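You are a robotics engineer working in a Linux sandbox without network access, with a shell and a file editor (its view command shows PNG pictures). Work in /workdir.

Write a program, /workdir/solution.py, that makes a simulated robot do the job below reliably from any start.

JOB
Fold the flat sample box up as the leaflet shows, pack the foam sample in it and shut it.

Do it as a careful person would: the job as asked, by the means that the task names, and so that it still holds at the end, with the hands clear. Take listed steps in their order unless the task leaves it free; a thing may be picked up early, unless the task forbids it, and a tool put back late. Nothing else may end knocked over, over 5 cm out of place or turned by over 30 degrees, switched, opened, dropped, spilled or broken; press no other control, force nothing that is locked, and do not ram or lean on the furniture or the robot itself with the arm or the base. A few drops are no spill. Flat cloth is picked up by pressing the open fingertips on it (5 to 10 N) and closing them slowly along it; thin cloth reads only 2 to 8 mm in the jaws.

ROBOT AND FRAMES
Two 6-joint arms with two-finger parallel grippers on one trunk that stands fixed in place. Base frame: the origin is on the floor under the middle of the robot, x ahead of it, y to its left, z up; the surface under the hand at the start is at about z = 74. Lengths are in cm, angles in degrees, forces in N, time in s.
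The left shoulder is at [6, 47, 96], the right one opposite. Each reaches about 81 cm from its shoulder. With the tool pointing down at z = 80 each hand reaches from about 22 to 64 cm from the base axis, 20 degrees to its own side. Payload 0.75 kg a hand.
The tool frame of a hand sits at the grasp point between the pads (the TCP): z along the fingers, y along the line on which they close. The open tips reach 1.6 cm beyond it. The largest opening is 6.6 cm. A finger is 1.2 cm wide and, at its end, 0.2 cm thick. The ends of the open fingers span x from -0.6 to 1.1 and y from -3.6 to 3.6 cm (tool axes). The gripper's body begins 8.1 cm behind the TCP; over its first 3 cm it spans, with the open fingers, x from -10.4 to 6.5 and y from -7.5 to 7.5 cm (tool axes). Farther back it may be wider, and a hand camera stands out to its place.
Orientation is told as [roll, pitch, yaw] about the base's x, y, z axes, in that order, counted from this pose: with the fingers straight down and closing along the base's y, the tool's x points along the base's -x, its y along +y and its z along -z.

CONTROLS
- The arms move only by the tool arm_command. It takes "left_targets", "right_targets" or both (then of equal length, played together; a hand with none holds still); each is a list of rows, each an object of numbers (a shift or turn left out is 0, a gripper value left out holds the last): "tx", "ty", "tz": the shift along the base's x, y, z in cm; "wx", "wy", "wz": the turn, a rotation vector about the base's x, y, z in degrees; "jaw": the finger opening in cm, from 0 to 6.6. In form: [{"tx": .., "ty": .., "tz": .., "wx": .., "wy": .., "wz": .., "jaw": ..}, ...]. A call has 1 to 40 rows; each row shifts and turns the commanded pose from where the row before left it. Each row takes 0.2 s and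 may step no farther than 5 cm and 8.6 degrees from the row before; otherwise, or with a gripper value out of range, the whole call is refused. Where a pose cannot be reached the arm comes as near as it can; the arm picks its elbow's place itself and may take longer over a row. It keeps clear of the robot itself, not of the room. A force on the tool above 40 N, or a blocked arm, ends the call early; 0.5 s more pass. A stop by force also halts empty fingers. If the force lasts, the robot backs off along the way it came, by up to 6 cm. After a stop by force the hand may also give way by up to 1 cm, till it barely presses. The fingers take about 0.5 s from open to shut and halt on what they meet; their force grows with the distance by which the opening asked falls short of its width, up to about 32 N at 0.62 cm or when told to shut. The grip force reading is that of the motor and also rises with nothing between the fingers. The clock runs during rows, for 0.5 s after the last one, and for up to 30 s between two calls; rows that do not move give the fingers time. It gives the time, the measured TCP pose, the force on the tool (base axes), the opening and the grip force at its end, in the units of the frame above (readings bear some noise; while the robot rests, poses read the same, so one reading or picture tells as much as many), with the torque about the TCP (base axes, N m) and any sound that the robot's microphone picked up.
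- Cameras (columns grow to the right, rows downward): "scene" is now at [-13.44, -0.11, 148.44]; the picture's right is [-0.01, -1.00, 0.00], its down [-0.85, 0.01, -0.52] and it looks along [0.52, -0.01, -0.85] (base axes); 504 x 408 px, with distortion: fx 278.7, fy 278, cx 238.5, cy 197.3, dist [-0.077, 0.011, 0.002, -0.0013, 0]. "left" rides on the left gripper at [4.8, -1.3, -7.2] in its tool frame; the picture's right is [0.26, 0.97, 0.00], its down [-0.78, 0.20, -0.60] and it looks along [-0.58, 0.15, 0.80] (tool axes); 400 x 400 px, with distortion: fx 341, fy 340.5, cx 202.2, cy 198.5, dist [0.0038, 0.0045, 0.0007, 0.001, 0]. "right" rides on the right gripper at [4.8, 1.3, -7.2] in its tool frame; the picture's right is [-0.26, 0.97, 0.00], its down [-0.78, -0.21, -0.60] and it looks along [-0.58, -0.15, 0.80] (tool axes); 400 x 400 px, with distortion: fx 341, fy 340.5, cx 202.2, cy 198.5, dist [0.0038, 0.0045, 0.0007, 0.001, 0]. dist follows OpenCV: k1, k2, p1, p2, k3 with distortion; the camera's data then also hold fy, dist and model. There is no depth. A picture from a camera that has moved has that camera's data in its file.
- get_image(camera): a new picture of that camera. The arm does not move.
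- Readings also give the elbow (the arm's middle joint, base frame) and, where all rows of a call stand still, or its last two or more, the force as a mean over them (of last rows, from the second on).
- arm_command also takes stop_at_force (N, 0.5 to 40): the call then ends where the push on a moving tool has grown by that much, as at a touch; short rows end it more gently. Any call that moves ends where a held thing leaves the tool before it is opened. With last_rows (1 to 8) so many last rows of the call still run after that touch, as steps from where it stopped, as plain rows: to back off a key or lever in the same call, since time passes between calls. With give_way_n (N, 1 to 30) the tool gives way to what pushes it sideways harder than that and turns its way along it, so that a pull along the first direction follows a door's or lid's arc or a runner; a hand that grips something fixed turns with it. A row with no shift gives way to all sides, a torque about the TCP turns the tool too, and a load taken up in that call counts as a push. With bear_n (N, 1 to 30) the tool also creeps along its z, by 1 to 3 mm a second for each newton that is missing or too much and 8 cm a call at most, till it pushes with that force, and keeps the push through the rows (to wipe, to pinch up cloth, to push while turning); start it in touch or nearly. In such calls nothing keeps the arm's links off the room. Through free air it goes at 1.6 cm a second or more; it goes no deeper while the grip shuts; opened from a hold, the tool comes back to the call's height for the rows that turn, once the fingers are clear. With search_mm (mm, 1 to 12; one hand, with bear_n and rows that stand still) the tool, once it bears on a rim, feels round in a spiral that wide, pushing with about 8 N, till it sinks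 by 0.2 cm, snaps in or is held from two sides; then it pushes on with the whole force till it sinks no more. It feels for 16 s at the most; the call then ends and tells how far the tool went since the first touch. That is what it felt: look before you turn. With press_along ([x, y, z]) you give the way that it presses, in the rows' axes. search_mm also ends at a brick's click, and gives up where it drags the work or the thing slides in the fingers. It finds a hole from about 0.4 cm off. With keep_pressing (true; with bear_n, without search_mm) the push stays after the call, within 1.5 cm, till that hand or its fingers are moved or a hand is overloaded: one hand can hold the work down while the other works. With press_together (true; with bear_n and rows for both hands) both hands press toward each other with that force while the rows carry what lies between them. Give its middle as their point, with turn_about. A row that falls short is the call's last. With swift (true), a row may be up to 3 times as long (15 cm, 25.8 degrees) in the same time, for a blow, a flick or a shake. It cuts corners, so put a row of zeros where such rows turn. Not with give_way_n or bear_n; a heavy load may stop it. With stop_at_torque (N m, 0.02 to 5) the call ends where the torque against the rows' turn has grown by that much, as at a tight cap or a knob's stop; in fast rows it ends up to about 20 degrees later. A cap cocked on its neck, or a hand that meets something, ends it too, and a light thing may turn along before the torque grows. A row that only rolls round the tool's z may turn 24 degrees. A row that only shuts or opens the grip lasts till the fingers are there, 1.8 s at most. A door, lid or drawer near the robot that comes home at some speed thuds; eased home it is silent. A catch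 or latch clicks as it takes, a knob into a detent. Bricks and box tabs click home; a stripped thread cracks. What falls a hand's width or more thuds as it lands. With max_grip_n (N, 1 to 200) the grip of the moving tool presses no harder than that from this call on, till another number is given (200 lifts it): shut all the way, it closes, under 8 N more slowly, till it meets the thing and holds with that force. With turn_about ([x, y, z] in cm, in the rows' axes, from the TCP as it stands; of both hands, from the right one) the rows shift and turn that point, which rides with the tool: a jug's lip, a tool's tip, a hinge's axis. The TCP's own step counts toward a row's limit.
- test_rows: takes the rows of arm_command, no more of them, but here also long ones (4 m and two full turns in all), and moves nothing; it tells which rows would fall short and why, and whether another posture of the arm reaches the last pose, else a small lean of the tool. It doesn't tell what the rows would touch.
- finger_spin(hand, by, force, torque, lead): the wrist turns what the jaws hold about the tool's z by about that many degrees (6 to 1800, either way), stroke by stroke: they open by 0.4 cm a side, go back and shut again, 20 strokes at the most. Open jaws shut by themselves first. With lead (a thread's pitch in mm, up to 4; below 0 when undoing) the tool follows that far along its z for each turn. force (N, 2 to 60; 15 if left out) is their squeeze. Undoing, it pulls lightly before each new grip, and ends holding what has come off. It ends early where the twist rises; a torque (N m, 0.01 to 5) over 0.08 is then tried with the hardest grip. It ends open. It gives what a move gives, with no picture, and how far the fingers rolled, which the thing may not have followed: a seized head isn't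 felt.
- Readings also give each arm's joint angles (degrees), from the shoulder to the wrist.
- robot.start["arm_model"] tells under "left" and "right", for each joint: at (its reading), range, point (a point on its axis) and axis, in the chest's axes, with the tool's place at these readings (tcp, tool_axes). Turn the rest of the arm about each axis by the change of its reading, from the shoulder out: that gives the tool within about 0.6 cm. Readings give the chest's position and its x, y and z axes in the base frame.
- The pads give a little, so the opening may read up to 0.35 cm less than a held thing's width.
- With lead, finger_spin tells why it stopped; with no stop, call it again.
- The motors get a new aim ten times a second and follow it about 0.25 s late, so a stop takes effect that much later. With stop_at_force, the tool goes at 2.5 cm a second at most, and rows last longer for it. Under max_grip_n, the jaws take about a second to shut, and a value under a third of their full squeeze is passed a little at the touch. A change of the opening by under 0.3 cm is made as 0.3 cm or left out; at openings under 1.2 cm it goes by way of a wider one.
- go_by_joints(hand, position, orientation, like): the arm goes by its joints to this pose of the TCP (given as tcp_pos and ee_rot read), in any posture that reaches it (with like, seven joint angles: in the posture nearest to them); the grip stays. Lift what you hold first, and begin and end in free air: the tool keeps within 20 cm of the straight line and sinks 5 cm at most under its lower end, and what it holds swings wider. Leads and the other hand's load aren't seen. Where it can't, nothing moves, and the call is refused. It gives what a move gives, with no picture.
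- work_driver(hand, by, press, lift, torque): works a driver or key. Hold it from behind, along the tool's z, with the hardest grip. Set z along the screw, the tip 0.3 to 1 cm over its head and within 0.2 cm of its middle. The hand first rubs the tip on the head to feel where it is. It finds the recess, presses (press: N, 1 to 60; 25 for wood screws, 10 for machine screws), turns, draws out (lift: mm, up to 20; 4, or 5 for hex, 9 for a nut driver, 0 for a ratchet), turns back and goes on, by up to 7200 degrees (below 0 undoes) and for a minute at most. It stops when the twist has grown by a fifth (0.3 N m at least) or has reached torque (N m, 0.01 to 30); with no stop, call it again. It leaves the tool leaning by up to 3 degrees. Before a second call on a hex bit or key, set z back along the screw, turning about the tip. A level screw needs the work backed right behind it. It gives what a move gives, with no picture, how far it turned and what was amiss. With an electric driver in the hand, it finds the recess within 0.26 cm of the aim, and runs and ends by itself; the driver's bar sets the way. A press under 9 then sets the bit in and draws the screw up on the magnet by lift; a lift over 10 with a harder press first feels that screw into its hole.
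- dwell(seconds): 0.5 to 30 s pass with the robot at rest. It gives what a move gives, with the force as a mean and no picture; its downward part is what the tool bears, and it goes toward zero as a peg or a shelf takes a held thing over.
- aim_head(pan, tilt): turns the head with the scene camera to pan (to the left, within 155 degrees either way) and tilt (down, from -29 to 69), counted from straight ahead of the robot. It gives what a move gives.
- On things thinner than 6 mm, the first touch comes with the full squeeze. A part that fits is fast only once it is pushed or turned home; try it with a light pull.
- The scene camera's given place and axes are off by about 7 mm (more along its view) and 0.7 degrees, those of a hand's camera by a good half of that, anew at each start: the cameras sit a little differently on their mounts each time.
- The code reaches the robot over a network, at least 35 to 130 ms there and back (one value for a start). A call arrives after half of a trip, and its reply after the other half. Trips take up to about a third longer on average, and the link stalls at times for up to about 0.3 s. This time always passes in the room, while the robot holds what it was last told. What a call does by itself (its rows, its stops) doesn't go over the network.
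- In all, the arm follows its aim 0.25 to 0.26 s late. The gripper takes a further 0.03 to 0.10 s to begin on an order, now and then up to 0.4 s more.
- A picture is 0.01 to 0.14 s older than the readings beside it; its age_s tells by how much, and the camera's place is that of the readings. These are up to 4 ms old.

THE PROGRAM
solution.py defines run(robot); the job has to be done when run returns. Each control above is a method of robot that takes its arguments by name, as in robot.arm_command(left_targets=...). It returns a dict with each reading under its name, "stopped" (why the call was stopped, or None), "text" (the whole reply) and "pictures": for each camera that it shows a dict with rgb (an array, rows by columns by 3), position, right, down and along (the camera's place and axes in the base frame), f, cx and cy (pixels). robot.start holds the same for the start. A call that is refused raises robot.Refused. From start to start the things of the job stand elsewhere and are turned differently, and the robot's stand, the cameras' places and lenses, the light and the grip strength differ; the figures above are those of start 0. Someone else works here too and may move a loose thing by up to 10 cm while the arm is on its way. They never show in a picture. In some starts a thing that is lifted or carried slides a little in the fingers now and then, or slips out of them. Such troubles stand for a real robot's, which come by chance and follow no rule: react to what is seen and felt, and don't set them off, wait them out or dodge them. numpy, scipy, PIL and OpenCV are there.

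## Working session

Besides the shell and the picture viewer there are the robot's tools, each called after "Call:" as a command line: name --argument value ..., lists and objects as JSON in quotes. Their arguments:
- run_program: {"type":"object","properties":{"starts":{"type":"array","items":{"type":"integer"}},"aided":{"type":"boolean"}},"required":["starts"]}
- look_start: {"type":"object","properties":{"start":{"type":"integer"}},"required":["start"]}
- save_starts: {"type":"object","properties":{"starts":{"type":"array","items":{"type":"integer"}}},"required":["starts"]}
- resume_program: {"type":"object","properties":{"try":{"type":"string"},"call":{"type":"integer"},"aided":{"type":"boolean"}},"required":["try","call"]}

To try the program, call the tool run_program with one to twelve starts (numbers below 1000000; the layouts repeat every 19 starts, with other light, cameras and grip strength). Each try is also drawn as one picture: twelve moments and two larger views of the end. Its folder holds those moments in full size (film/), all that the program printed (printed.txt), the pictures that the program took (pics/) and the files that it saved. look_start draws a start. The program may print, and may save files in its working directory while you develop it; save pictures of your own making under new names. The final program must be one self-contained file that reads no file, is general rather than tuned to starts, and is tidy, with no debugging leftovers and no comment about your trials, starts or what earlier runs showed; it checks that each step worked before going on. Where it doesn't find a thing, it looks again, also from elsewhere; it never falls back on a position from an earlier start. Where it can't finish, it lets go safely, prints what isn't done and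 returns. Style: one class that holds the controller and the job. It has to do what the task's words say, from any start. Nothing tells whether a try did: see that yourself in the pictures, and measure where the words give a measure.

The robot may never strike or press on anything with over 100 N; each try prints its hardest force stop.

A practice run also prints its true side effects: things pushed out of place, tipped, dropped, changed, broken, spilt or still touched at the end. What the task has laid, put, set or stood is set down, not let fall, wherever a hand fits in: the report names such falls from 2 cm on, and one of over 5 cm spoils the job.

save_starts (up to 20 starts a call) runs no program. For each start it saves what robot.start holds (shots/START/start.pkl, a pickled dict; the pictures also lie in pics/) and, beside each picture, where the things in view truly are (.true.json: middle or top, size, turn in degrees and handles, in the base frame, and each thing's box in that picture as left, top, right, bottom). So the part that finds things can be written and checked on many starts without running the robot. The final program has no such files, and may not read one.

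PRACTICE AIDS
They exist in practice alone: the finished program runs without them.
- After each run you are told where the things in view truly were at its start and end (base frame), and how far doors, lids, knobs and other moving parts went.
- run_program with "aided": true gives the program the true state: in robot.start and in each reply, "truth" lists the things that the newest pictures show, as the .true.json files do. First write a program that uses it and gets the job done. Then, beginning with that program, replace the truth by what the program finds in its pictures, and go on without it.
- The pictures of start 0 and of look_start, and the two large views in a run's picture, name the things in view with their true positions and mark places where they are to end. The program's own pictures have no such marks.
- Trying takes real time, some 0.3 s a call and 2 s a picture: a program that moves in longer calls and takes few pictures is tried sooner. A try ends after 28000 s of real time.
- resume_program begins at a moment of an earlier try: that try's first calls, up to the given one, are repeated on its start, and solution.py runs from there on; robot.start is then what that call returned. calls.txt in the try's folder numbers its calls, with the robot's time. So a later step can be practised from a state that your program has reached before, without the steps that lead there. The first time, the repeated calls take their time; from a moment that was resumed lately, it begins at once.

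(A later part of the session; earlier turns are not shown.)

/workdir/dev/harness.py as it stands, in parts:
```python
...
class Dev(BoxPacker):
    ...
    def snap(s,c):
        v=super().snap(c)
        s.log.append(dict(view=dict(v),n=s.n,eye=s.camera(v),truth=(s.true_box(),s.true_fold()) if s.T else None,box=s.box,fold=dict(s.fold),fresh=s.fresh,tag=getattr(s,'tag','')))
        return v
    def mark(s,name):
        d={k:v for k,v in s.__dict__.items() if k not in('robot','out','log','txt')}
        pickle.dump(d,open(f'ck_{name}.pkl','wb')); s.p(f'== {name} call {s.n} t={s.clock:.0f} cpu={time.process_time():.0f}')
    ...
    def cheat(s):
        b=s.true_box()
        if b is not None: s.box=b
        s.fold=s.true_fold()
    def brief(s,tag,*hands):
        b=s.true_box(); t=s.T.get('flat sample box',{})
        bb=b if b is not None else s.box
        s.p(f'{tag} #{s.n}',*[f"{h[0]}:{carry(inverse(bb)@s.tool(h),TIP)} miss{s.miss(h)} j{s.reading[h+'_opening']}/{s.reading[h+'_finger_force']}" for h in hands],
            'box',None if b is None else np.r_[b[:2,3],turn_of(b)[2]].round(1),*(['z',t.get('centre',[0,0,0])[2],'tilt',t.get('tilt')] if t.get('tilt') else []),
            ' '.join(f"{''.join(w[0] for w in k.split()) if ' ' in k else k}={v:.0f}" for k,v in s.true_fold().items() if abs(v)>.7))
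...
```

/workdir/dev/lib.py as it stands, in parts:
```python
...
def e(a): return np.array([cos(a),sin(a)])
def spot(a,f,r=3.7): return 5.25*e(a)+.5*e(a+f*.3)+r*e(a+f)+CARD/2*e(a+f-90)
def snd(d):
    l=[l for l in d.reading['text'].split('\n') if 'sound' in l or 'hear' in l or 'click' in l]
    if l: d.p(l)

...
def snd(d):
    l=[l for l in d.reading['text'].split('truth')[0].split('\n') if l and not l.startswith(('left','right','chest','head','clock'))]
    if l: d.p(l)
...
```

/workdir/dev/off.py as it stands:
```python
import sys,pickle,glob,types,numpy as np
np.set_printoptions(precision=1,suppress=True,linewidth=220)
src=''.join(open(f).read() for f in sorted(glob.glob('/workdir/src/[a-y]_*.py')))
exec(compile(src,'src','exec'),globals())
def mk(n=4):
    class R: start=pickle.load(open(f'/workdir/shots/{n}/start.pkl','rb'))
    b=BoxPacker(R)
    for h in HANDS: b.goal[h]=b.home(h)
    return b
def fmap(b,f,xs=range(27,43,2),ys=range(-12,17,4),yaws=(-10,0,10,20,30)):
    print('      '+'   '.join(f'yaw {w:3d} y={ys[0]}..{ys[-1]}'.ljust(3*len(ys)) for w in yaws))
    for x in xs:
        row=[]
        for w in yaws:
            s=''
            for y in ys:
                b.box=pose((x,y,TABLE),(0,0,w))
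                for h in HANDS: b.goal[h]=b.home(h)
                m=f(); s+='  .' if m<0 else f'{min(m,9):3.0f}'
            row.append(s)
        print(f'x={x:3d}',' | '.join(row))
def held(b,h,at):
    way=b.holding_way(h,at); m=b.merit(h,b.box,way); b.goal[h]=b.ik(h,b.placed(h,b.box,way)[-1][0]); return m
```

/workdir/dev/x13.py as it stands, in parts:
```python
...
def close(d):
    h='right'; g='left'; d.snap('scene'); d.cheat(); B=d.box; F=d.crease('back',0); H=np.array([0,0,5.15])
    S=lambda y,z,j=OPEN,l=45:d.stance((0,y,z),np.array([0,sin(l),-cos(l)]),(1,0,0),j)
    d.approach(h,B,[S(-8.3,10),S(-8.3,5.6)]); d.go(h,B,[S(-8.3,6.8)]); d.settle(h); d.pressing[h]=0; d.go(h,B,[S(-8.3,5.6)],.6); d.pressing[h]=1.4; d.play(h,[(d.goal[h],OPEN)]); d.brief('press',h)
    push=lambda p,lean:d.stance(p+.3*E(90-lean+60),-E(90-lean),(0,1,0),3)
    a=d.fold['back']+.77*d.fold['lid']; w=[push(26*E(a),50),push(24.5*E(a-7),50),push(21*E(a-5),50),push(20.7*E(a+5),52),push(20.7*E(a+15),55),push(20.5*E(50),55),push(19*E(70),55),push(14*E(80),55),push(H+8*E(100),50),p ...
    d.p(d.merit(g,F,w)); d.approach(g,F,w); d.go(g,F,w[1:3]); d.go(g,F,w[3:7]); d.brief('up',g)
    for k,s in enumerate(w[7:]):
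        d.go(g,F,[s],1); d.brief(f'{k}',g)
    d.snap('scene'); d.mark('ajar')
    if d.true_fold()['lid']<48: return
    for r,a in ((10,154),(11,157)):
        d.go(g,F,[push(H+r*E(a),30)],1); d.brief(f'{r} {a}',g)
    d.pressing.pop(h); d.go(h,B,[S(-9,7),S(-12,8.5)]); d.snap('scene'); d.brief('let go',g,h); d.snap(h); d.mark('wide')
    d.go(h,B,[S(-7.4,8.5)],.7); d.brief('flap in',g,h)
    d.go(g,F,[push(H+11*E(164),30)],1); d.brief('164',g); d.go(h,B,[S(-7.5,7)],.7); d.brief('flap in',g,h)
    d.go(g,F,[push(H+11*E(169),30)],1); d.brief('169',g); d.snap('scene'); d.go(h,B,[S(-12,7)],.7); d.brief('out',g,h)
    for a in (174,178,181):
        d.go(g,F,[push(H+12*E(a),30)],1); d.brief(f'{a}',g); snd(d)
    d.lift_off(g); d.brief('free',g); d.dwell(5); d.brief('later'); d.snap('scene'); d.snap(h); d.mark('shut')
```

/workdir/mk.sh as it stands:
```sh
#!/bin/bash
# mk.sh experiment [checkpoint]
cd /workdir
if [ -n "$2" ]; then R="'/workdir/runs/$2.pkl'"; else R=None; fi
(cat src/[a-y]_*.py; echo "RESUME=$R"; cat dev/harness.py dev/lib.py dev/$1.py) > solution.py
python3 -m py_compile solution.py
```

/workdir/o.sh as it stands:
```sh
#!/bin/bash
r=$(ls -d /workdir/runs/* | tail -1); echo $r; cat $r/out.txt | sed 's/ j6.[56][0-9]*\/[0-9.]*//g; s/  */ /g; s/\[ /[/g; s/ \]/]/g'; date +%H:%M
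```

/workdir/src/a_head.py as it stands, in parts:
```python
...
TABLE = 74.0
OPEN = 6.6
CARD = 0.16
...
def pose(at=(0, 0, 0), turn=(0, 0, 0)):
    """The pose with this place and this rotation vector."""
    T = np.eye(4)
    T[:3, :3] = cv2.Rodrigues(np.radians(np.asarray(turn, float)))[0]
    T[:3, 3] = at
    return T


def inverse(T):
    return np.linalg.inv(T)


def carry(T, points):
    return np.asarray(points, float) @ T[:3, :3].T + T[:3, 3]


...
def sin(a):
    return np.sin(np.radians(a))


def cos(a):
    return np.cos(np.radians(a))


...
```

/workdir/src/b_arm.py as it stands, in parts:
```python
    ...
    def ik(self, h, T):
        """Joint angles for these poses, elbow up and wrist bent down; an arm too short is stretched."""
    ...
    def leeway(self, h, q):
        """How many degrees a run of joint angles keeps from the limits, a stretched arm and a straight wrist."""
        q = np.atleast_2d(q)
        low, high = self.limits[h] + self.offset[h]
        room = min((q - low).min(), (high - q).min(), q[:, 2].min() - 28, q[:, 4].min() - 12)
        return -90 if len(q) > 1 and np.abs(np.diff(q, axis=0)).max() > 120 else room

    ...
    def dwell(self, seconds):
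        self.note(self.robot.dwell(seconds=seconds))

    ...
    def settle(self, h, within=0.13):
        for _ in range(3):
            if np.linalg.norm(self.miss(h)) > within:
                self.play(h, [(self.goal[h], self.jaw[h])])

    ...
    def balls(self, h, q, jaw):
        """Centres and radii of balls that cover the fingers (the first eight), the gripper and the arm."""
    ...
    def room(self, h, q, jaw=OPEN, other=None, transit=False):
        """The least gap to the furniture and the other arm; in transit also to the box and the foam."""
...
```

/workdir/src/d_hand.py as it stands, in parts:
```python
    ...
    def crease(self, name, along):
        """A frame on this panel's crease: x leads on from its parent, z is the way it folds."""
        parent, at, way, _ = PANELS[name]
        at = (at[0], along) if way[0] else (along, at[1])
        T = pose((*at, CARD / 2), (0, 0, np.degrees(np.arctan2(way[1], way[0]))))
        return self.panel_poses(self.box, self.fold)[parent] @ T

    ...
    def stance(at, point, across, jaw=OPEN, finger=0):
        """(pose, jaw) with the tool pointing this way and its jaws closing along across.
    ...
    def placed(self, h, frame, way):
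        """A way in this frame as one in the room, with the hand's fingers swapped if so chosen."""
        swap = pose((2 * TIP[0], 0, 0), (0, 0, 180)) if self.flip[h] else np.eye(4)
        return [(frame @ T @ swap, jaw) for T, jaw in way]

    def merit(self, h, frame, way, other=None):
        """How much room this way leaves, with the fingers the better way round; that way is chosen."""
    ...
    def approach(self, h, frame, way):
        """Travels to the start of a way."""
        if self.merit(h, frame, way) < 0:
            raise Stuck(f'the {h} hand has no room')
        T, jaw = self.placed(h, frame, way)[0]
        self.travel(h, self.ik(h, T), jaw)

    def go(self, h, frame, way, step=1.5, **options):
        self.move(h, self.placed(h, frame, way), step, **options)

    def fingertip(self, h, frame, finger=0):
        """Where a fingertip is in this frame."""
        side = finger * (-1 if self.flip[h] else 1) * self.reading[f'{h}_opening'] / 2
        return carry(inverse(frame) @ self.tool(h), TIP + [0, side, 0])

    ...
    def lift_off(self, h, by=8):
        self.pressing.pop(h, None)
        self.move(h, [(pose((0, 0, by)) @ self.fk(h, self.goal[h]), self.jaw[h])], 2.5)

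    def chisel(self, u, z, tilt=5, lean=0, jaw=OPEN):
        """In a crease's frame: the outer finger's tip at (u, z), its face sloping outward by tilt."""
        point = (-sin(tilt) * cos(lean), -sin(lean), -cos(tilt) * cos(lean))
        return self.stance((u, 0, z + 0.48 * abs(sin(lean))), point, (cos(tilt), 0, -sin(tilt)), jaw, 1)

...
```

View /tmp/a.png

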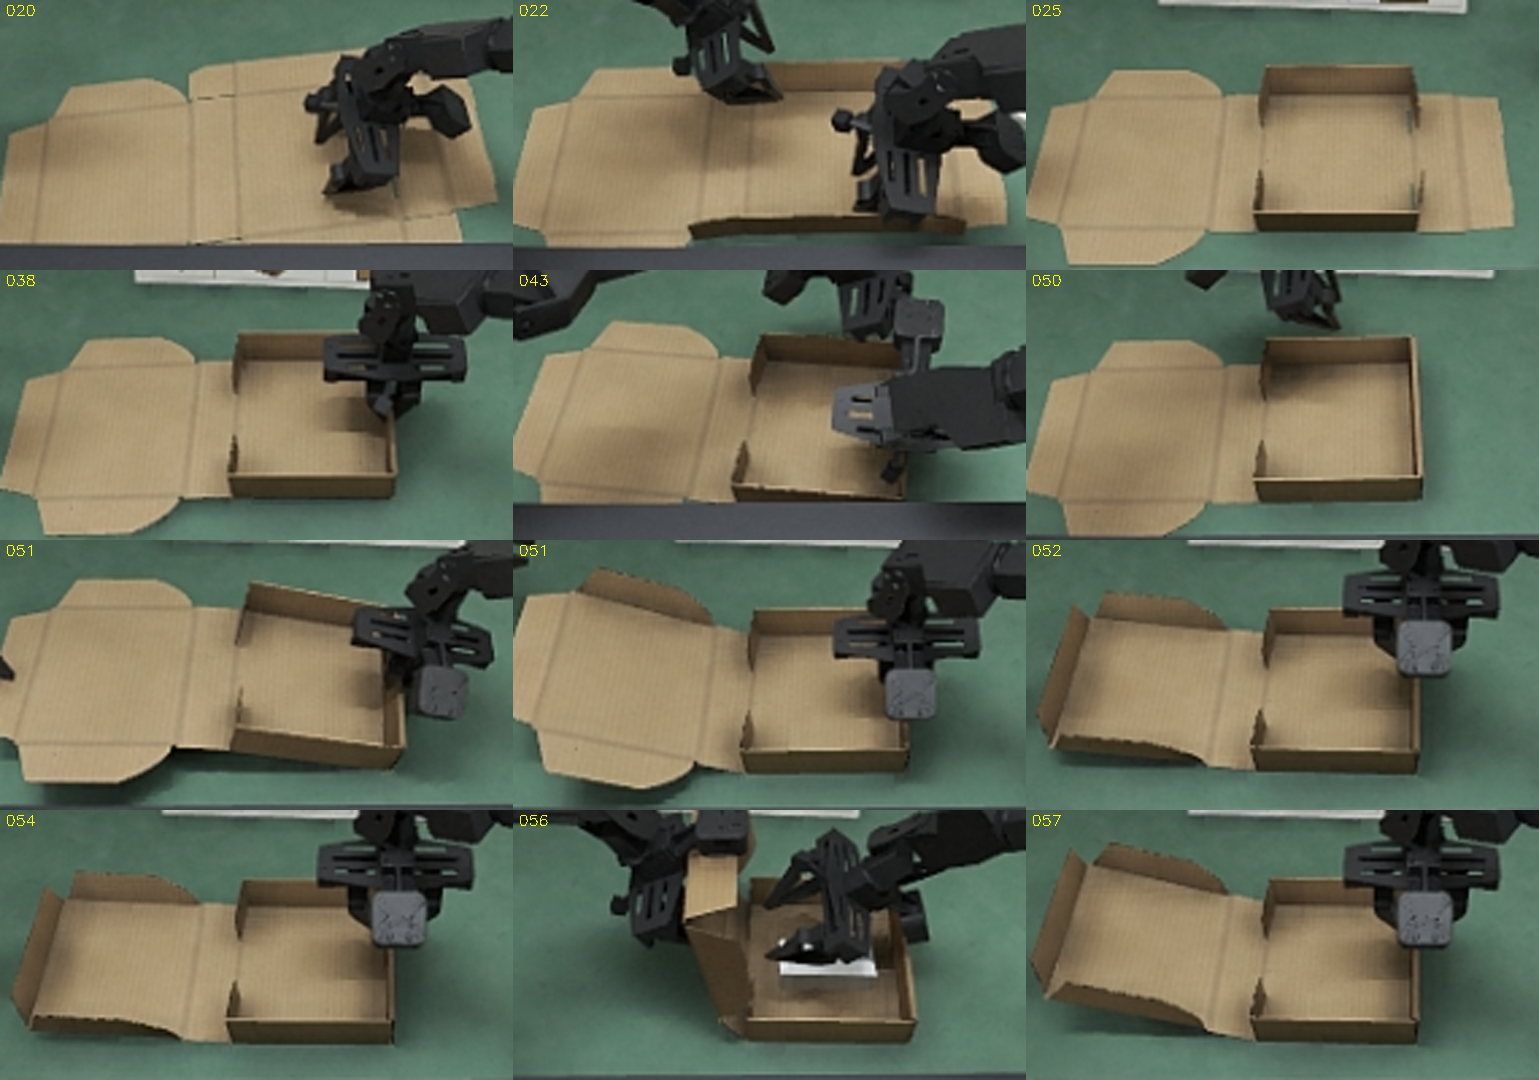

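```bash
cd /workdir; cat > /tmp/s5.py <<'E'
exec(open('/workdir/dev/off.py').read())
b=mk()
def wall(j,z=2.2,x=0,l=0): return b.stance((x,-8.8,z+.48*sin(l)),np.array([sin(l),0,-cos(l)]),(0,-1,0),j)
def f(xr,l,xl,ll,flip):
    def g():
        b.flip['right']=flip; q=b.ik('right',b.placed('right',b.box,[wall(0,2,xr,l)])[0][0]); b.goal['right']=q
        m=min(b.leeway('right',q)/3,b.room('right',q,other=False))
        return min(m,b.merit('left',b.box,[b.stance((xl,-8.6,z),np.array([0,-sin(ll),-cos(ll)]),(1,0,0),0) for z in (9,5)]))
    return g
for a in ((-3.5,28,5.5,20,1),(-3.5,28,5.5,20,0),(-4.5,22,6,25,1),(-5.5,10,7,28,1),(-5.5,10,7,28,0)):
    print(a); fmap(b,f(*a),xs=range(29,39,3),ys=range(0,17,4),yaws=(-20,-10,0,10))
E
python3 /tmp/s5.py
```

```text
(-3.5, 28, 5.5, 20, 1)
      yaw -20 y=0..16   yaw -10 y=0..16   yaw   0 y=0..16   yaw  10 y=0..16
x= 29   .  .  .  .  . |   .  .  .  .  . |   .  .  .  .  . |   .  .  .  .  .
x= 32   .  .  .  .  . |   .  .  .  .  . |   .  .  .  .  . |   .  .  .  .  .
x= 35   .  .  .  .  . |   .  .  .  .  . |   .  .  .  .  . |   .  .  .  .  .
x= 38   .  .  .  .  . |   .  .  .  .  . |   .  .  .  .  . |   .  .  .  .  .
(-3.5, 28, 5.5, 20, 0)
      yaw -20 y=0..16   yaw -10 y=0..16   yaw   0 y=0..16   yaw  10 y=0..16
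x= 29   .  .  .  .  . |   .  .  .  .  . |   .  .  .  .  . |   .  .  .  .  .
x= 32   .  .  .  .  . |   .  .  .  .  . |   .  .  .  .  . |   .  .  .  .  .
x= 35   .  .  .  .  . |   .  .  .  .  . |   .  .  .  .  . |   0  0  0  0  0
x= 38   .  .  .  .  . |   .  .  .  .  . |   .  1  1  1  1 |   .  1  1  1  1
(-4.5, 22, 6, 25, 1)
      yaw -20 y=0..16   yaw -10 y=0..16   yaw   0 y=0..16   yaw  10 y=0..16
x= 29   .  .  .  .  . |   .  .  .  .  . |   .  .  .  .  . |   .  .  .  .  .
x= 32   .  .  .  .  . |   .  .  .  .  . |   0  0  0  0  0 |   0  0  0  0  0
x= 35   .  0  0  0  . |   0  0  0  0  0 |   0  0  0  0  0 |   0  0  0  0  0
x= 38   .  0  0  0  . |   .  0  0  0  0 |   .  0  0  0  0 |   0  0  0  0  0
(-5.5, 10, 7, 28, 1)
      yaw -20 y=0..16   yaw -10 y=0..16   yaw   0 y=0..16   yaw  10 y=0..16
x= 29   .  .  .  .  . |   .  .  .  .  . |   .  .  .  .  . |   .  .  .  .  .
x= 32   .  .  .  .  . |   .  .  .  .  . |   .  .  .  .  . |   .  .  .  .  .
x= 35   .  .  .  .  . |   .  .  .  .  . |   .  .  .  .  . |   .  .  .  .  .
x= 38   .  .  .  .  . |   .  .  .  .  . |   .  .  .  .  . |   .  .  .  .  .
(-5.5, 10, 7, 28, 0)
      yaw -20 y=0..16   yaw -10 y=0..16   yaw   0 y=0..16   yaw  10 y=0..16
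x= 29   .  .  .  .  . |   1  1  1  1  1 |   1  1  1  1  1 |   1  1  1  1  1
x= 32   1  1  1  1  1 |   1  1  1  1  1 |   1  1  1  1  1 |   1  1  1  1  1
x= 35   .  1  1  1  . |   1  1  1  1  1 |   2  2  2  2  2 |   2  2  2  2  2
x= 38   .  2  2  2  . |   .  2  2  2  0 |   .  2  2  2  2 |   2  2  2  2  2
```

```bash
cd /workdir; cat > /tmp/s5.py <<'E'
exec(open('/workdir/dev/off.py').read())
b=mk()
def wall(j,z=2.2,x=0,l=0): return b.stance((x,-8.8,z+.48*sin(l)),np.array([sin(l),0,-cos(l)]),(0,-1,0),j)
def f(xr,xl,tx,ll,flip):
    def g():
        b.flip['right']=flip; q=b.ik('right',b.placed('right',b.box,[wall(0,2,xr,0)])[0][0]); b.goal['right']=q
        m=min(b.leeway('right',q)/3,b.room('right',q,other=False))
        return min(m,b.merit('left',b.box,[b.stance((xl,-8.6,z),np.array([sin(tx),-sin(ll),-cos(ll)*cos(tx)]),(cos(tx),0,sin(tx)),0) for z in (9,5)]))
    return g
for a in ((4.5,-6.5,18,20,1),(4.5,-6.5,18,20,0),(5.5,-6.5,12,20,1),(5.5,-6.5,12,20,0)):
    print(a); fmap(b,f(*a),xs=range(29,39,3),ys=range(0,17,4),yaws=(-20,-10,0,10))
E
python3 /tmp/s5.py
```

```text
(4.5, -6.5, 18, 20, 1)
      yaw -20 y=0..16   yaw -10 y=0..16   yaw   0 y=0..16   yaw  10 y=0..16
x= 29   .  .  .  .  . |   .  .  .  .  . |   .  .  .  .  . |   .  .  .  .  .
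x= 32   .  .  .  .  . |   .  .  .  .  . |   0  0  0  0  . |   0  0  0  .  .
x= 35   0  0  0  0  . |   0  0  0  0  . |   0  0  0  .  . |   0  0  0  .  .
x= 38   0  0  0  0  . |   0  0  0  .  . |   0  0  0  .  . |   0  0  .  .  .
(4.5, -6.5, 18, 20, 0)
      yaw -20 y=0..16   yaw -10 y=0..16   yaw   0 y=0..16   yaw  10 y=0..16
x= 29   .  .  .  .  . |   .  .  .  .  . |   .  .  .  .  . |   .  .  .  .  .
x= 32   .  .  .  .  . |   .  .  .  .  . |   .  .  .  .  . |   .  .  .  .  .
x= 35   .  .  .  .  . |   .  .  .  .  . |   .  .  .  .  . |   .  .  .  .  .
x= 38   .  .  .  .  . |   .  .  .  .  . |   .  .  .  .  . |   .  .  .  .  .
(5.5, -6.5, 12, 20, 1)
      yaw -20 y=0..16   yaw -10 y=0..16   yaw   0 y=0..16   yaw  10 y=0..16
x= 29   .  .  .  .  . |   .  .  .  .  . |   .  .  .  .  . |   .  .  .  .  .
x= 32   .  .  .  .  . |   .  .  .  .  . |   0  0  0  0  . |   0  0  0  .  .
x= 35   0  0  0  0  . |   0  0  0  0  . |   0  0  0  .  . |   0  0  0  .  .
x= 38   0  0  0  0  . |   0  0  0  .  . |   0  0  0  .  . |   0  0  .  .  .
(5.5, -6.5, 12, 20, 0)
      yaw -20 y=0..16   yaw -10 y=0..16   yaw   0 y=0..16   yaw  10 y=0..16
x= 29   .  .  .  .  . |   .  .  .  .  . |   .  .  .  .  . |   .  .  .  .  .
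x= 32   .  .  .  .  . |   .  .  .  .  . |   .  .  .  .  . |   .  .  .  .  .
x= 35   .  .  .  .  . |   .  .  .  .  . |   .  .  .  .  . |   .  .  .  .  .
x= 38   .  .  .  .  . |   .  .  .  .  . |   .  .  .  .  . |   .  .  .  .  .
```

```bash
cd /workdir; cat > /tmp/s5.py <<'E'
exec(open('/workdir/dev/off.py').read())
b=mk(); print(b.limits['right'])
def wall(j,z=2.2,x=0,l=0): return b.stance((x,-8.8,z+.48*sin(l)),np.array([sin(l),0,-cos(l)]),(0,-1,0),j)
b.box=pose((35,5,TABLE))
for flip in (0,1):
    b.flip['right']=flip; T=b.placed('right',b.box,[wall(0,2,4,0)])[0][0]; print(flip,b.ik('right',T),'camera at',carry(inverse(b.box)@T,(5.2,0,-7.8)))
def f(xr,l,xl,tx,ll,flip,j):
        b.flip['right']=flip; q=b.ik('right',b.placed('right',b.box,[wall(0,2,xr,l)])[0][0]); b.goal['right']=q
        m=min(b.leeway('right',q)/3,b.room('right',q,other=False))
        if m<2: return m
        return min(m,b.merit('left',b.box,[b.stance((xl,-8.6,z),np.array([sin(tx),-sin(ll),-cos(ll)*cos(tx)]),(cos(tx),0,sin(tx)),j,np.sign(xr-xl)) for z in (9,5)]))
import itertools
for box in (pose((35,5,TABLE)),pose((32,7,TABLE))):
  b.box=box
  for j in (0,OPEN):
    R=[]
    for xr,l,xl,tx,flip in itertools.product((-5.5,-4,4,5.5),(-15,0,15),(4,5.5,7),(0,12,24),(0,1)):
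        s=np.sign(xr); R.append((round(f(xr,l,-s*xl,s*tx,20,flip,j),1),xr,l,-s*xl,s*tx,flip))
    print(box[:2,3],j); [print('  ',np.array(r)) for r in sorted(R)[::-1][:6]]; print('  unleaned',[np.array(r) for r in sorted(R)[::-1] if r[2]==0][:4])
E
python3 /tmp/s5.py
```

```text
[[-175. -104.    2. -175. -105. -175.]
 [ 175.   70.  178.  175.  126.  175.]]
0 [  52.9   50.9   64.2    0.    64.9 -127.1] camera at [ 8.9 -8.8 11.4]
1 [52.4 51.7 62.7  0.  65.7 52.4] camera at [-0.9 -8.8 11.4]
[35.  5.] 0
   [  2.    5.5 -15.   -4.   24.    0. ]
   [  2.    5.5 -15.   -4.   12.    0. ]
   [  2.    5.5 -15.   -4.    0.    0. ]
   [  2.    5.5 -15.   -5.5  24.    0. ]
   [  2.    5.5 -15.   -5.5  12.    0. ]
   [  2.    5.5 -15.   -5.5   0.    0. ]
  unleaned [array([ 1. ,  5.5,  0. , -7. , 24. ,  1. ]), array([ 0.8,  5.5,  0. , -7. , 12. ,  1. ]), array([  0.8,  -5.5,   0. ,   7. , -12. ,   0. ]), array([ 0.4,  5.5,  0. , -5.5, 24. ,  1. ])]
[35.  5.] 6.6
   [ 2.6 -5.5  0.   7.  -0.   0. ]
   [  2.3   4.  -15.   -5.5   0.    1. ]
   [  2.1   4.  -15.   -4.   12.    1. ]
   [  2.    5.5 -15.   -4.   24.    0. ]
   [  2.    5.5 -15.   -4.   12.    0. ]
   [  2.    5.5 -15.   -4.    0.    0. ]
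  unleaned [array([ 2.6, -5.5,  0. ,  7. , -0. ,  0. ]), array([ 1.5,  5.5,  0. , -5.5, 12. ,  1. ]), array([ 1.5,  5.5,  0. , -7. ,  0. ,  1. ]), array([ 1.2,  5.5,  0. , -5.5,  0. ,  1. ])]
[32.  7.] 0
   [  1.9  -5.5   0.    7.  -24.    0. ]
   [  1.8   5.5 -15.   -5.5  12.    1. ]
   [  1.8   5.5 -15.   -7.    0.    1. ]
   [ 1.7 -4.  15.   7.   0.   1. ]
   [  1.7  -4.   15.    7.  -12.    1. ]
   [  1.7  -4.   15.    7.  -24.    1. ]
  unleaned [array([  1.9,  -5.5,   0. ,   7. , -24. ,   0. ]), array([  0.8,  -5.5,   0. ,   7. , -12. ,   0. ]), array([ 0.4,  5.5,  0. , -5.5, 24. ,  1. ]), array([  0.4,  -4. ,   0. ,   7. , -24. ,   0. ])]
[32.  7.] 6.6
   [  2.8  -5.5   0.    7.  -12.    0. ]
   [ 2.6 -5.5  0.   7.  -0.   0. ]
   [  2.4  -4.    0.    7.  -12.    0. ]
   [  2.4  -5.5   0.    5.5 -12.    0. ]
   [  1.9  -5.5   0.    4.  -24.    0. ]
   [  1.8  -5.5 -15.    7.  -12.    0. ]
  unleaned [array([  2.8,  -5.5,   0. ,   7. , -12. ,   0. ]), array([ 2.6, -5.5,  0. ,  7. , -0. ,  0. ]), array([  2.4,  -4. ,   0. ,   7. , -12. ,   0. ]), array([  2.4,  -5.5,   0. ,   5.5, -12. ,   0. ])]
```

```bash
cd /workdir; cat > /tmp/s5.py <<'E'
exec(open('/workdir/dev/off.py').read())
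exec(open('/workdir/dev/lib.py').read())
d=b=mk()
def upper(p,t,j,l=0): return d.chisel(*(p+j*e(-t)),t,l,j)
def both(f,a,r):
    p=spot(a,f,r); v=p-3.5*e(a)-(CARD/2,0)
    return upper(p,max(0,np.degrees(np.arctan2(v[1],-v[0]))),np.hypot(v[0],max(v[1],0)))
w2=[upper(spot(a,f,r),55,6.4) for a,f,r in ((35,20,4.6),(43,21,4.6),(62,23,4.6),(80,26,4.6),(87,36,4.6),(89,50,4.6),(88,62,4.55))]
w3=[both(f,a,r) for f,a,r in ((74,85,4.5),(88,83,4.4),(72,80,4.6),(58,80,4.6),(72,81,4.4),(86,82,4.1),(98,83,3.9),(110,84,3.8),(125,86,3.8),(140,87,3.6),(155,88,3.5))]
def f(xr,flip,hold):
    def g():
        m=held(b,'left',hold); b.flip['right']=flip
        q=b.ik('right',[T for T,_ in b.placed('right',b.crease('front',xr),w2+w3)])
        return min(m,b.leeway('right',q)/3,b.room('right',q))
    return g
for a in ((-5.5,0,(0,1)),(-5.5,0,(0,3)),(-5.5,1,(0,1)),(4.5,1,(0,1)),(4.5,1,(0,3))):
    print(a); fmap(b,f(*a),xs=range(31,41,3),ys=range(0,17,4),yaws=(-20,-10,0,10))
E
python3 /tmp/s5.py
```

```text
(-5.5, 0, (0, 1))
      yaw -20 y=0..16   yaw -10 y=0..16   yaw   0 y=0..16   yaw  10 y=0..16
x= 31   .  .  .  .  . |   .  .  .  .  . |   .  .  .  .  . |   .  .  .  .  .
x= 34   .  .  .  .  . |   .  .  .  .  . |   .  .  .  .  . |   .  .  .  .  .
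x= 37   .  .  .  .  . |   .  .  .  .  . |   .  .  .  .  . |   .  .  .  .  .
x= 40   .  .  .  .  . |   .  .  .  .  . |   .  .  .  .  . |   .  .  .  .  .
(-5.5, 0, (0, 3))
      yaw -20 y=0..16   yaw -10 y=0..16   yaw   0 y=0..16   yaw  10 y=0..16
x= 31   .  .  .  .  . |   .  .  .  .  . |   .  .  .  .  . |   .  .  .  .  .
x= 34   .  .  .  .  . |   .  .  .  .  . |   .  .  .  .  . |   .  .  .  .  .
x= 37   .  .  .  .  . |   .  .  .  .  . |   .  .  .  .  . |   .  .  .  .  .
x= 40   .  .  .  .  . |   .  .  .  .  . |   .  .  .  .  . |   .  .  .  .  .
(-5.5, 1, (0, 1))
      yaw -20 y=0..16   yaw -10 y=0..16   yaw   0 y=0..16   yaw  10 y=0..16
x= 31   .  .  .  .  . |   .  .  .  .  . |   1  1  1  1  1 |   1  1  1  2  3
x= 34   .  .  .  .  . |   0  0  0  .  . |   3  3  3  3  1 |   1  1  1  3  1
x= 37   .  .  .  .  . |   2  1  1  1  . |   3  3  3  3  . |   1  1  1  1  .
x= 40   .  .  .  .  . |   3  2  2  2  . |   3  3  3  3  . |   3  3  3  3  .
(4.5, 1, (0, 1))
      yaw -20 y=0..16   yaw -10 y=0..16   yaw   0 y=0..16   yaw  10 y=0..16
x= 31   .  .  .  .  . |   2  2  2  2  . |   1  1  1  2  . |   1  1  1  .  .
x= 34   1  0  .  .  . |   2  2  2  2  . |   2  2  2  .  . |   1  1  1  .  .
x= 37   2  1  1  0  . |   2  2  2  .  . |   2  2  2  .  . |   1  1  .  .  .
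x= 40   2  2  2  .  . |   2  2  1  .  . |   2  2  .  .  . |   2  1  .  .  .
(4.5, 1, (0, 3))
      yaw -20 y=0..16   yaw -10 y=0..16   yaw   0 y=0..16   yaw  10 y=0..16
x= 31   .  .  .  .  . |   3  3  2  2  . |   2  2  4  2  . |   1  1  2  .  .
x= 34   1  0  .  .  . |   4  4  3  2  . |   4  4  4  .  . |   2  2  2  .  .
x= 37   2  1  1  0  . |   4  4  4  .  . |   4  4  2  .  . |   2  2  .  .  .
x= 40   3  2  2  .  . |   4  4  1  .  . |   4  3  .  .  . |   4  1  .  .  .
```

```bash
cd /workdir; cat > /tmp/s6.py <<'E'
exec(open('/workdir/dev/off.py').read())
b=mk()
def wall(j,z=2.2,x=0,l=0): return b.stance((x,-8.8,z+.48*sin(l)),np.array([sin(l),0,-cos(l)]),(0,-1,0),j)
def f(xr,l,xl,tx,ll,j):
    def g():
        b.flip['right']=1; q=b.ik('right',b.placed('right',b.box,[wall(0,2,xr,l)])[0][0]); b.goal['right']=q
        m=min(b.leeway('right',q)/3,b.room('right',q,other=False))
        return min(m,b.merit('left',b.box,[b.stance((xl,-8.6,z),np.array([sin(tx),-sin(ll),-cos(ll)*cos(tx)]),(cos(tx),0,sin(tx)),j,1) for z in (9,5)]))
    return g
for a in ((4.5,0,-7,8,24,OPEN),(4.5,0,-7.5,5,28,OPEN),(4.5,-10,-7,8,24,OPEN),(4.5,-12,-6.5,8,24,0)):
    print(a); fmap(b,f(*a),xs=range(31,41,3),ys=range(-4,13,4),yaws=(-20,-10,0,10))
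b.box=pose((35,2,TABLE)); f(4.5,0,-7,8,24,OPEN)()
q=b.ik('left',b.placed('left',b.box,[b.stance((-7,-8.6,5),np.array([sin(8),-sin(24),-cos(24)*cos(8)]),(cos(8),0,sin(8)),OPEN,1)])[0][0])
c,r=b.balls('left',q,OPEN); C,R=b.balls('right',b.goal['right'],OPEN); D=np.linalg.norm(c[0][:,None]-C[0],axis=-1)-r[:,None]-R
for k in np.argsort(D.ravel())[:5]: print(np.unravel_index(k,D.shape),D.ravel()[k])
E
python3 /tmp/s6.py
```

```text
(4.5, 0, -7, 8, 24, 6.6)
      yaw -20 y=-4..12   yaw -10 y=-4..12   yaw   0 y=-4..12   yaw  10 y=-4..12
x= 31   .  .  .  .  . |   .  .  .  .  . |   .  .  .  .  . |   .  .  .  .  .
x= 34   .  .  .  .  . |   .  .  .  .  . |   .  .  .  .  . |   1  1  1  1  .
x= 37   1  1  1  1  1 |   2  2  2  2  . |   2  2  2  2  . |   3  3  3  .  .
x= 40   3  3  3  3  . |   3  3  3  2  . |   3  3  3  .  . |   3  3  2  .  .
(4.5, 0, -7.5, 5, 28, 6.6)
      yaw -20 y=-4..12   yaw -10 y=-4..12   yaw   0 y=-4..12   yaw  10 y=-4..12
x= 31   .  .  .  .  . |   .  .  .  .  . |   .  .  .  .  . |   .  .  .  .  .
x= 34   .  .  .  .  . |   .  .  .  .  . |   .  .  .  .  . |   0  0  0  0  .
x= 37   1  1  1  1  1 |   1  1  1  1  . |   2  2  2  2  . |   3  3  3  .  .
x= 40   3  3  3  3  . |   3  3  3  2  . |   3  3  3  .  . |   3  3  2  .  .
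(4.5, -10, -7, 8, 24, 6.6)
      yaw -20 y=-4..12   yaw -10 y=-4..12   yaw   0 y=-4..12   yaw  10 y=-4..12
x= 31   .  .  .  .  . |   .  .  .  .  . |   .  .  .  .  . |   .  .  .  .  .
x= 34   .  .  .  .  . |   .  .  .  .  . |   .  .  .  .  . |   1  1  1  .  .
x= 37   1  1  1  1  0 |   2  2  2  2  . |   2  2  2  .  . |   3  3  .  .  .
x= 40   4  4  4  2  . |   4  4  3  .  . |   4  4  .  .  . |   4  1  .  .  .
(4.5, -12, -6.5, 8, 24, 0)
      yaw -20 y=-4..12   yaw -10 y=-4..12   yaw   0 y=-4..12   yaw  10 y=-4..12
x= 31   .  .  .  .  . |   .  .  .  .  . |   0  0  0  0  . |   1  1  1  0  .
x= 34   1  1  1  1  1 |   1  1  1  1  . |   1  1  1  1  . |   1  1  1  .  .
x= 37   1  1  1  1  . |   1  1  1  1  . |   1  1  1  .  . |   1  1  .  .  .
x= 40   1  1  1  1  . |   1  1  1  .  . |   1  1  .  .  . |   1  .  .  .  .
(np.int64(6), np.int64(12)) 2.5687207017710563
(np.int64(4), np.int64(12)) 3.4744647899645207
(np.int64(11), np.int64(12)) 3.756805463745323
(np.int64(2), np.int64(12)) 4.800514939941633
(np.int64(0), np.int64(12)) 6.057803631367954
```

```bash
cd /workdir; cat > dev/x8.py <<'E'
def main(d):
    h='right'; d.cheat(); XR=4.5; F=d.crease('front',XR)
    def upper(p,t,j,l=0): return d.chisel(*(p+j*e(-t)),t,l,j)
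    def both(f,a,r):
        p=spot(a,f,r); v=p-3.5*e(a)-(CARD/2,0)
        return upper(p,max(0,np.degrees(np.arctan2(v[1],-v[0]))),np.hypot(v[0],max(v[1],0)))
    w2=[upper(spot(a,f,r),55,6.4) for a,f,r in ((35,20,4.6),(43,21,4.6),(62,23,4.6),(80,26,4.6),(87,36,4.6),(89,50,4.6),(88,62,4.55))]
    w3=[both(f,a,r) for f,a,r in ((74,85,4.5),(88,83,4.4),(72,80,4.6),(58,80,4.6),(72,81,4.4),(86,82,4.1),(98,83,3.9),(110,84,3.8),(125,86,3.8),(140,87,3.6),(155,88,3.5))]
    d.flip[h]=1
    d.go(h,F,w2[:1]); d.go(h,F,w2[1:]+w3[:2],.7); d.brief('88',h); d.dwell(2); d.go(h,F,w3[2:],.7); d.brief('155',h)
    B=d.box
    d.go(h,B,[wall(d,.9,2.4,XR)],.7); d.go(h,B,[wall(d,0,2.4,XR)],max_grip_n=12); d.brief('pinch',h)
    d.lift_off('left'); g='left'; d.brief('alone',h)
    P=lambda z,dy=0:d.stance((-7.5,-8.6+dy,z),np.array([sin(4),-sin(24),-cos(24)]),(cos(4),0,sin(4)),3.5,1)
    d.p(d.merit(g,B,[P(9),P(5.3)])); d.approach(g,B,[P(9),P(5.3)]); d.go(g,B,[P(6.6)]); d.settle(g); d.brief('over',g,h); d.snap(g); d.snap('scene'); d.mark('over')
    for p in (.5,2.5,4):
        d.pressing[g]=p; d.go(g,B,[P(5.5)],.5); d.brief(f'p{p}',g); d.p(d.reading[g+'_force']); snd(d)
    for z in (2,1.6,1.2,.8):
        d.go(h,B,[wall(d,0,z,XR)],.3); d.brief(f'z{z}',g,h); snd(d); d.p(d.reading[g+'_force'],d.reading[h+'_force'])
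        if 'click' in d.reading['text']: break
    d.lift_off(g); d.go(h,B,[wall(d,3,1.2,XR)],max_grip_n=200); d.brief('done'); d.mark('latched')
E
./mk.sh x8 028_start4/ck_half
```

```text
(no output)
```

Call:
resume_program --try "028_start4" --call 222 --aided true

```text
start 4: the program ran to its end; ended at 505 s after 23 calls; force stops 0; side effects: sample box front is still touched; sample box inner is still touched; picture: runs/058_start4/film.png
truly, at the start (base frame, cm): flat sample box middle [36.2, 4.1, 74.1], turned 10.0 degrees; foam sample middle [36.8, -24.4, 75.7], turned 47.0 degrees; flat sample box inside top [36.2, 4.3, 74.2], turned 10.0 degrees; flat sample box inner wall middle [39.2, -12.8, 74.1], turned to -0.0 degrees (shut 90.0, open 0.0); flat sample box left front ear middle [26.2, -9.5, 74.1], turned to -0.0 degrees (shut 90.0, open 0.0); flat sample box wall top middle [38.7, -10.0, 74.1], turned to -0.0 degrees (shut 90.0, open 0.0); flat sample box front wall middle [38.2, -7.3, 74.1], turned to -0.0 degrees (shut 90.0, open 0.0); flat sample box back wall middle [34.1, 15.5, 74.1], turned to -0.0 degrees (shut 90.0, open 0.0); flat sample box left back ear middle [22.2, 13.3, 74.1], turned to 0.0 degrees (shut 90.0, open 0.0); flat sample box lid middle [32.1, 26.5, 74.1], turned to 0.0 degrees (shut 90.0, open 0.0); flat sample box right back ear middle [46.1, 17.6, 74.1], turned to 0.0 degrees (shut 90.0, open 0.0); flat sample box left side middle [24.2, 2.0, 74.1], turned to 0.0 degrees (shut 90.0, open 0.0); flat sample box left lid wing middle [20.9, 24.9, 74.1], turned to 0.0 degrees (shut 90.0, open 0.0); flat sample box right side middle [48.2, 6.3, 74.1], turned to 0.0 degrees (shut 90.0, open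 0.0); flat sample box right front ear middle [50.2, -5.2, 74.1], turned to -0.0 degrees (shut 90.0, open 0.0); flat sample box right lid wing middle [43.2, 28.9, 74.1], turned to 0.0 degrees (shut 90.0, open 0.0)
truly, at the end (base frame, cm): flat sample box middle [36.4, 1.3, 74.1], turned -1.0 degrees; foam sample middle [47.0, -30.9, 75.7], turned 1.0 degrees; flat sample box inside top [36.4, 1.4, 74.2], turned -1.0 degrees; flat sample box inner wall middle [36.2, -6.2, 77.4], turned to 109.2 degrees (shut 90.0, open 0.0); flat sample box front wall middle [36.1, -7.7, 76.7], turned to 88.8 degrees (shut 90.0, open 0.0); flat sample box wall top middle [36.1, -7.6, 79.5], turned to 43.2 degrees (shut 90.0, open 0.0); flat sample box right side middle [46.1, 1.0, 76.7], turned to 88.1 degrees (shut 90.0, open 0.0); flat sample box left front ear middle [29.4, -7.3, 76.8], turned to 89.5 degrees (shut 90.0, open 0.0); flat sample box left side middle [26.7, 1.5, 76.7], turned to 88.1 degrees (shut 90.0, open 0.0); flat sample box right back ear middle [43.5, 10.1, 76.8], turned to 84.5 degrees (shut 90.0, open 0.0); flat sample box back wall middle [36.7, 12.8, 74.1], turned to 0.0 degrees (shut 90.0, open 0.0); flat sample box left back ear middle [29.7, 10.0, 76.8], turned to 92.8 degrees (shut 90.0, open 0.0); flat sample box lid middle [37.0, 24.0, 74.1], turned to 0.0 degrees (shut 90.0, open 0.0); flat sample box right lid wing middle [48.3, 24.1, 74.1], turned to 0.1 degrees (shut 90.0, open 0.0); leaflet for the sample box middle [70.5, 5.5, 87.3], turned -93.0 degrees; flat sample box left lid wing middle [25.6, 24.7, 74.1], turned to 0.0 degrees (shut 90.0, open 0.0)
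truly, parts that move: flat sample box inner wall turns from 90 (shut) to 0 (open) degrees: -0 at the start, -0 to 125.6 on the way, 109.2 at the end; flat sample box left front ear turns from 90 (shut) to 0 (open) degrees: -0 at the start, -19.7 to 154.1 on the way, 89.5 at the end; flat sample box wall top turns from 90 (shut) to 0 (open) degrees: -0 at the start, -0.4 to 55.6 on the way, 43.2 at the end; flat sample box front wall turns from 90 (shut) to 0 (open) degrees: -0 at the start, -0.1 to 91.9 on the way, 88.8 at the end; flat sample box back wall turns from 90 (shut) to 0 (open) degrees: -0 at the start, -2.1 to 0.5 on the way, 0 at the end; flat sample box left back ear turns from 90 (shut) to 0 (open) degrees: 0 at the start, -19.6 to 162.1 on the way, 92.8 at the end; flat sample box lid turns from 90 (shut) to 0 (open) degrees: 0 at the start, -0.8 to 0.2 on the way, 0 at the end; flat sample box right back ear turns from 90 (shut) to 0 (open) degrees: 0 at the start, -14.6 to 156 on the way, 84.5 at the end
```

```bash
cd /workdir; ./o.sh | sed 's/fs=.*//'
```

```text
/workdir/runs/058_start4
88 #224 r:[4.46 -7.25 5.46] miss[0.04 -0.12 -0.42] j5.24/0.3 box [36.3 2. -0.6] front=92 top=14 inner=58 
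155 #226 r:[4.42 -7.61 4.26] miss[0.08 -0.63 -1.66] j3.0/31.9 box [36.3 2. -0.6] front=90 top=10 inner=109 
pinch #228 r:[4.5 -8.13 3.63] miss[-0.01 -0.67 -1.23] j2.05/10.8 box [36.3 2. -0.6] front=90 top=25 inner=116 
alone #229 r:[4.76 -8.77 0.9] miss[-0.2 0.81 1.5] j0.8/1.7 box [36.3 1.2 -1.1] front=90 top=52 inner=126 
1.2698928869177104
over #234 l:[-9.23 -7.89 6.47] miss[0.03 0.04 0.01] j3.5/0.1 r:[4.74 -8.87 0.8] miss[-0.18 0.9 1.6] j0.57/12.0 box [36.3 1.2 -1.] front=90 top=55 inner=124 
== over call 236 t=495 cpu=1
p0.5 #237 l:[-9.31 -7.61 4.72] miss[0.11 -0.24 0.66] j3.5/0.1 box [36.3 1.2 -1.] front=90 top=55 inner=124 
[0.3, -0.6, 4.0]
p2.5 #238 l:[-9.41 -7.01 2.87] miss[0.19 -0.85 2.51] j3.5/0.1 box [36.3 1.2 -1.] front=90 top=55 inner=124 
[-0.1, 0.0, 3.3]
p4 #239 l:[-9.82 -6.69 1.31] miss[0.6 -1.17 4.07] j3.5/0.0 box [36.3 1.2 -1.] front=90 top=55 inner=124 
[-4.2, 10.0, 3.1]
z2 #240 l:[-10. -6.84 1.28] miss[0.62 -1.14 4.1] j3.5/0.0 r:[4.73 -8.9 0.8] miss[-0.32 0.84 1.2] j0.57/12.0 box [36.5 1.3 -1.1] front=90 top=55 inner=124 
[-3.3, 10.7, 1.7] [-9.5, -9.9, 11.8]
z1.6 #241 l:[-9.87 -7.38 1.31] miss[0.66 -1.09 4.07] j3.5/0.1 r:[4.72 -8.88 0.75] miss[-0.17 0.31 0.85] j0.57/11.7 box [36.3 1.8 -1.] front=90 top=55 inner=124 
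[-3.9, 9.5, 2.2] [-9.9, -13.8, 12.9]
z1.2 #242 l:[-9.9 -7.39 1.29] miss[0.66 -1.09 4.09] j3.5/0.1 r:[4.73 -8.84 0.65] miss[-0.21 0.21 0.55] j0.61/13.8 box [36.3 1.9 -0.8] front=90 top=55 inner=124 
[-3.4, 8.8, 2.1] [4.7, 1.5, 19.2]
z0.8 #243 l:[-9.89 -7.39 1.28] miss[0.66 -1.09 4.09] j3.5/0.1 r:[4.72 -8.83 0.6] miss[-0.2 0.19 0.2] j0.57/11.5 box [36.3 1.9 -0.8] front=90 top=56 inner=124 
[-3.8, 8.5, 2.4] [2.3, -4.4, 19.0]
done #245 box [35.8 1.2 -2.3] front=89 top=43 inner=109 
== latched call 245 t=504 cpu=1
end 245 504.5
22:08
```

```bash
cd /workdir; python3 - <<'E'
s=open('dev/x8.py').read()
s=s.replace("d.dwell(2); d.go(h,F,w3[2:],.7); d.brief('155',h)","""d.pressing[h]=0
    for k in range(4,len(w3)):
        d.go(h,F,[(w3[k][0],w3[k][1]+.3)],.7,max_grip_n=7); d.brief(f'w{k} {w3[k][1]:.1f}',h)""")
s=s.replace("d.lift_off('left'); g='left'; d.brief('alone',h)","d.lift_off('left'); g='left'; d.snap('scene'); d.brief('alone',h); d.cheat(); B0=B; B=d.box")
s=s.replace("d.go(h,B,[wall(d,0,z,XR)],.3)","d.go(h,B0,[wall(d,0,z,XR)],.3)").replace("(2,1.6,1.2,.8)","(1.9,1.3,.7,0,-.7)")
s=s.replace("    for p in (.5,2.5,4):\n        d.pressing[g]=p; d.go(g,B,[P(5.5)],.5); d.brief(f'p{p}',g);","    for p in (.5,2.5,4):\n        d.pressing[g]=p; d.go(g,B,[P(5.5)],.5); d.brief(f'p{p}',g); d.p(d.fingertip(g,B,1));")
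open('dev/x8.py','w').write(s)
E
./mk.sh x8 028_start4/ck_half
```

```text
(no output)
```

Call:
resume_program --try "028_start4" --call 222 --aided true

```text
start 4: the program ran to its end; ended at 497 s after 28 calls; force stops 0; side effects: none; picture: runs/059_start4/film.png
truly, at the start (base frame, cm): flat sample box middle [36.2, 4.1, 74.1], turned 10.0 degrees; foam sample middle [36.8, -24.4, 75.7], turned 47.0 degrees; flat sample box inside top [36.2, 4.3, 74.2], turned 10.0 degrees; flat sample box inner wall middle [39.2, -12.8, 74.1], turned to -0.0 degrees (shut 90.0, open 0.0); flat sample box left front ear middle [26.2, -9.5, 74.1], turned to -0.0 degrees (shut 90.0, open 0.0); flat sample box wall top middle [38.7, -10.0, 74.1], turned to -0.0 degrees (shut 90.0, open 0.0); flat sample box front wall middle [38.2, -7.3, 74.1], turned to -0.0 degrees (shut 90.0, open 0.0); flat sample box back wall middle [34.1, 15.5, 74.1], turned to -0.0 degrees (shut 90.0, open 0.0); flat sample box left back ear middle [22.2, 13.3, 74.1], turned to 0.0 degrees (shut 90.0, open 0.0); flat sample box lid middle [32.1, 26.5, 74.1], turned to 0.0 degrees (shut 90.0, open 0.0); flat sample box right back ear middle [46.1, 17.6, 74.1], turned to 0.0 degrees (shut 90.0, open 0.0); flat sample box left side middle [24.2, 2.0, 74.1], turned to 0.0 degrees (shut 90.0, open 0.0); flat sample box left lid wing middle [20.9, 24.9, 74.1], turned to 0.0 degrees (shut 90.0, open 0.0); flat sample box right side middle [48.2, 6.3, 74.1], turned to 0.0 degrees (shut 90.0, open 0.0); flat sample box right front ear middle [50.2, -5.2, 74.1], turned to -0.0 degrees (shut 90.0, open 0.0); flat sample box right lid wing middle [43.2, 28.9, 74.1], turned to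 0.0 degrees (shut 90.0, open 0.0)
truly, at the end (base frame, cm): flat sample box middle [36.7, 2.1, 74.1], turned 2.0 degrees; foam sample middle [47.0, -30.9, 75.7], turned 1.0 degrees; flat sample box inside top [36.7, 2.2, 74.2], turned 2.0 degrees; flat sample box front wall middle [37.0, -6.9, 76.7], turned to 89.5 degrees (shut 90.0, open 0.0); flat sample box inner wall middle [37.0, -6.4, 76.7], turned to 89.8 degrees (shut 90.0, open 0.0); flat sample box wall top middle [37.0, -6.6, 79.3], turned to 89.4 degrees (shut 90.0, open 0.0); flat sample box right side middle [46.4, 2.4, 76.7], turned to 89.3 degrees (shut 90.0, open 0.0); flat sample box left front ear middle [30.3, -6.8, 76.7], turned to 89.6 degrees (shut 90.0, open 0.0); flat sample box left side middle [27.1, 1.8, 76.7], turned to 89.3 degrees (shut 90.0, open 0.0); flat sample box left back ear middle [29.6, 10.5, 76.7], turned to 93.1 degrees (shut 90.0, open 0.0); flat sample box back wall middle [36.4, 13.7, 74.1], turned to -0.0 degrees (shut 90.0, open 0.0); leaflet for the sample box middle [70.5, 5.5, 87.3], turned -93.0 degrees; flat sample box lid middle [36.1, 24.9, 74.1], turned to 0.0 degrees (shut 90.0, open 0.0); flat sample box right lid wing middle [47.4, 25.6, 74.1], turned to 0.1 degrees (shut 90.0, open 0.0); flat sample box left lid wing middle [24.8, 24.9, 74.1], turned to 0.0 degrees (shut 90.0, open 0.0); flat sample box lid flap middle [35.8, 35.7, 74.1], turned to 0.0 degrees (shut 90.0, open 0.0)
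truly, parts that move: flat sample box inner wall turns from 90 (shut) to 0 (open) degrees: -0 at the start, -0 to 128.4 on the way, 89.8 at the end; flat sample box left front ear turns from 90 (shut) to 0 (open) degrees: -0 at the start, -0 to 90 on the way, 89.6 at the end; flat sample box wall top turns from 90 (shut) to 0 (open) degrees: -0 at the start, -0 to 90.9 on the way, 89.4 at the end; flat sample box front wall turns from 90 (shut) to 0 (open) degrees: -0 at the start, -0 to 91.9 on the way, 89.5 at the end; flat sample box back wall turns from 90 (shut) to 0 (open) degrees: -0 at the start, -3.2 to 0.1 on the way, -0 at the end; flat sample box left back ear turns from 90 (shut) to 0 (open) degrees: 0 at the start, 0 to 93.1 on the way, 93.1 at the end; flat sample box lid turns from 90 (shut) to 0 (open) degrees: 0 at the start, -1.7 to 0.1 on the way, 0 at the end; flat sample box right back ear turns from 90 (shut) to 0 (open) degrees: 0 at the start, 0 to 85.3 on the way, 85.2 at the end
```

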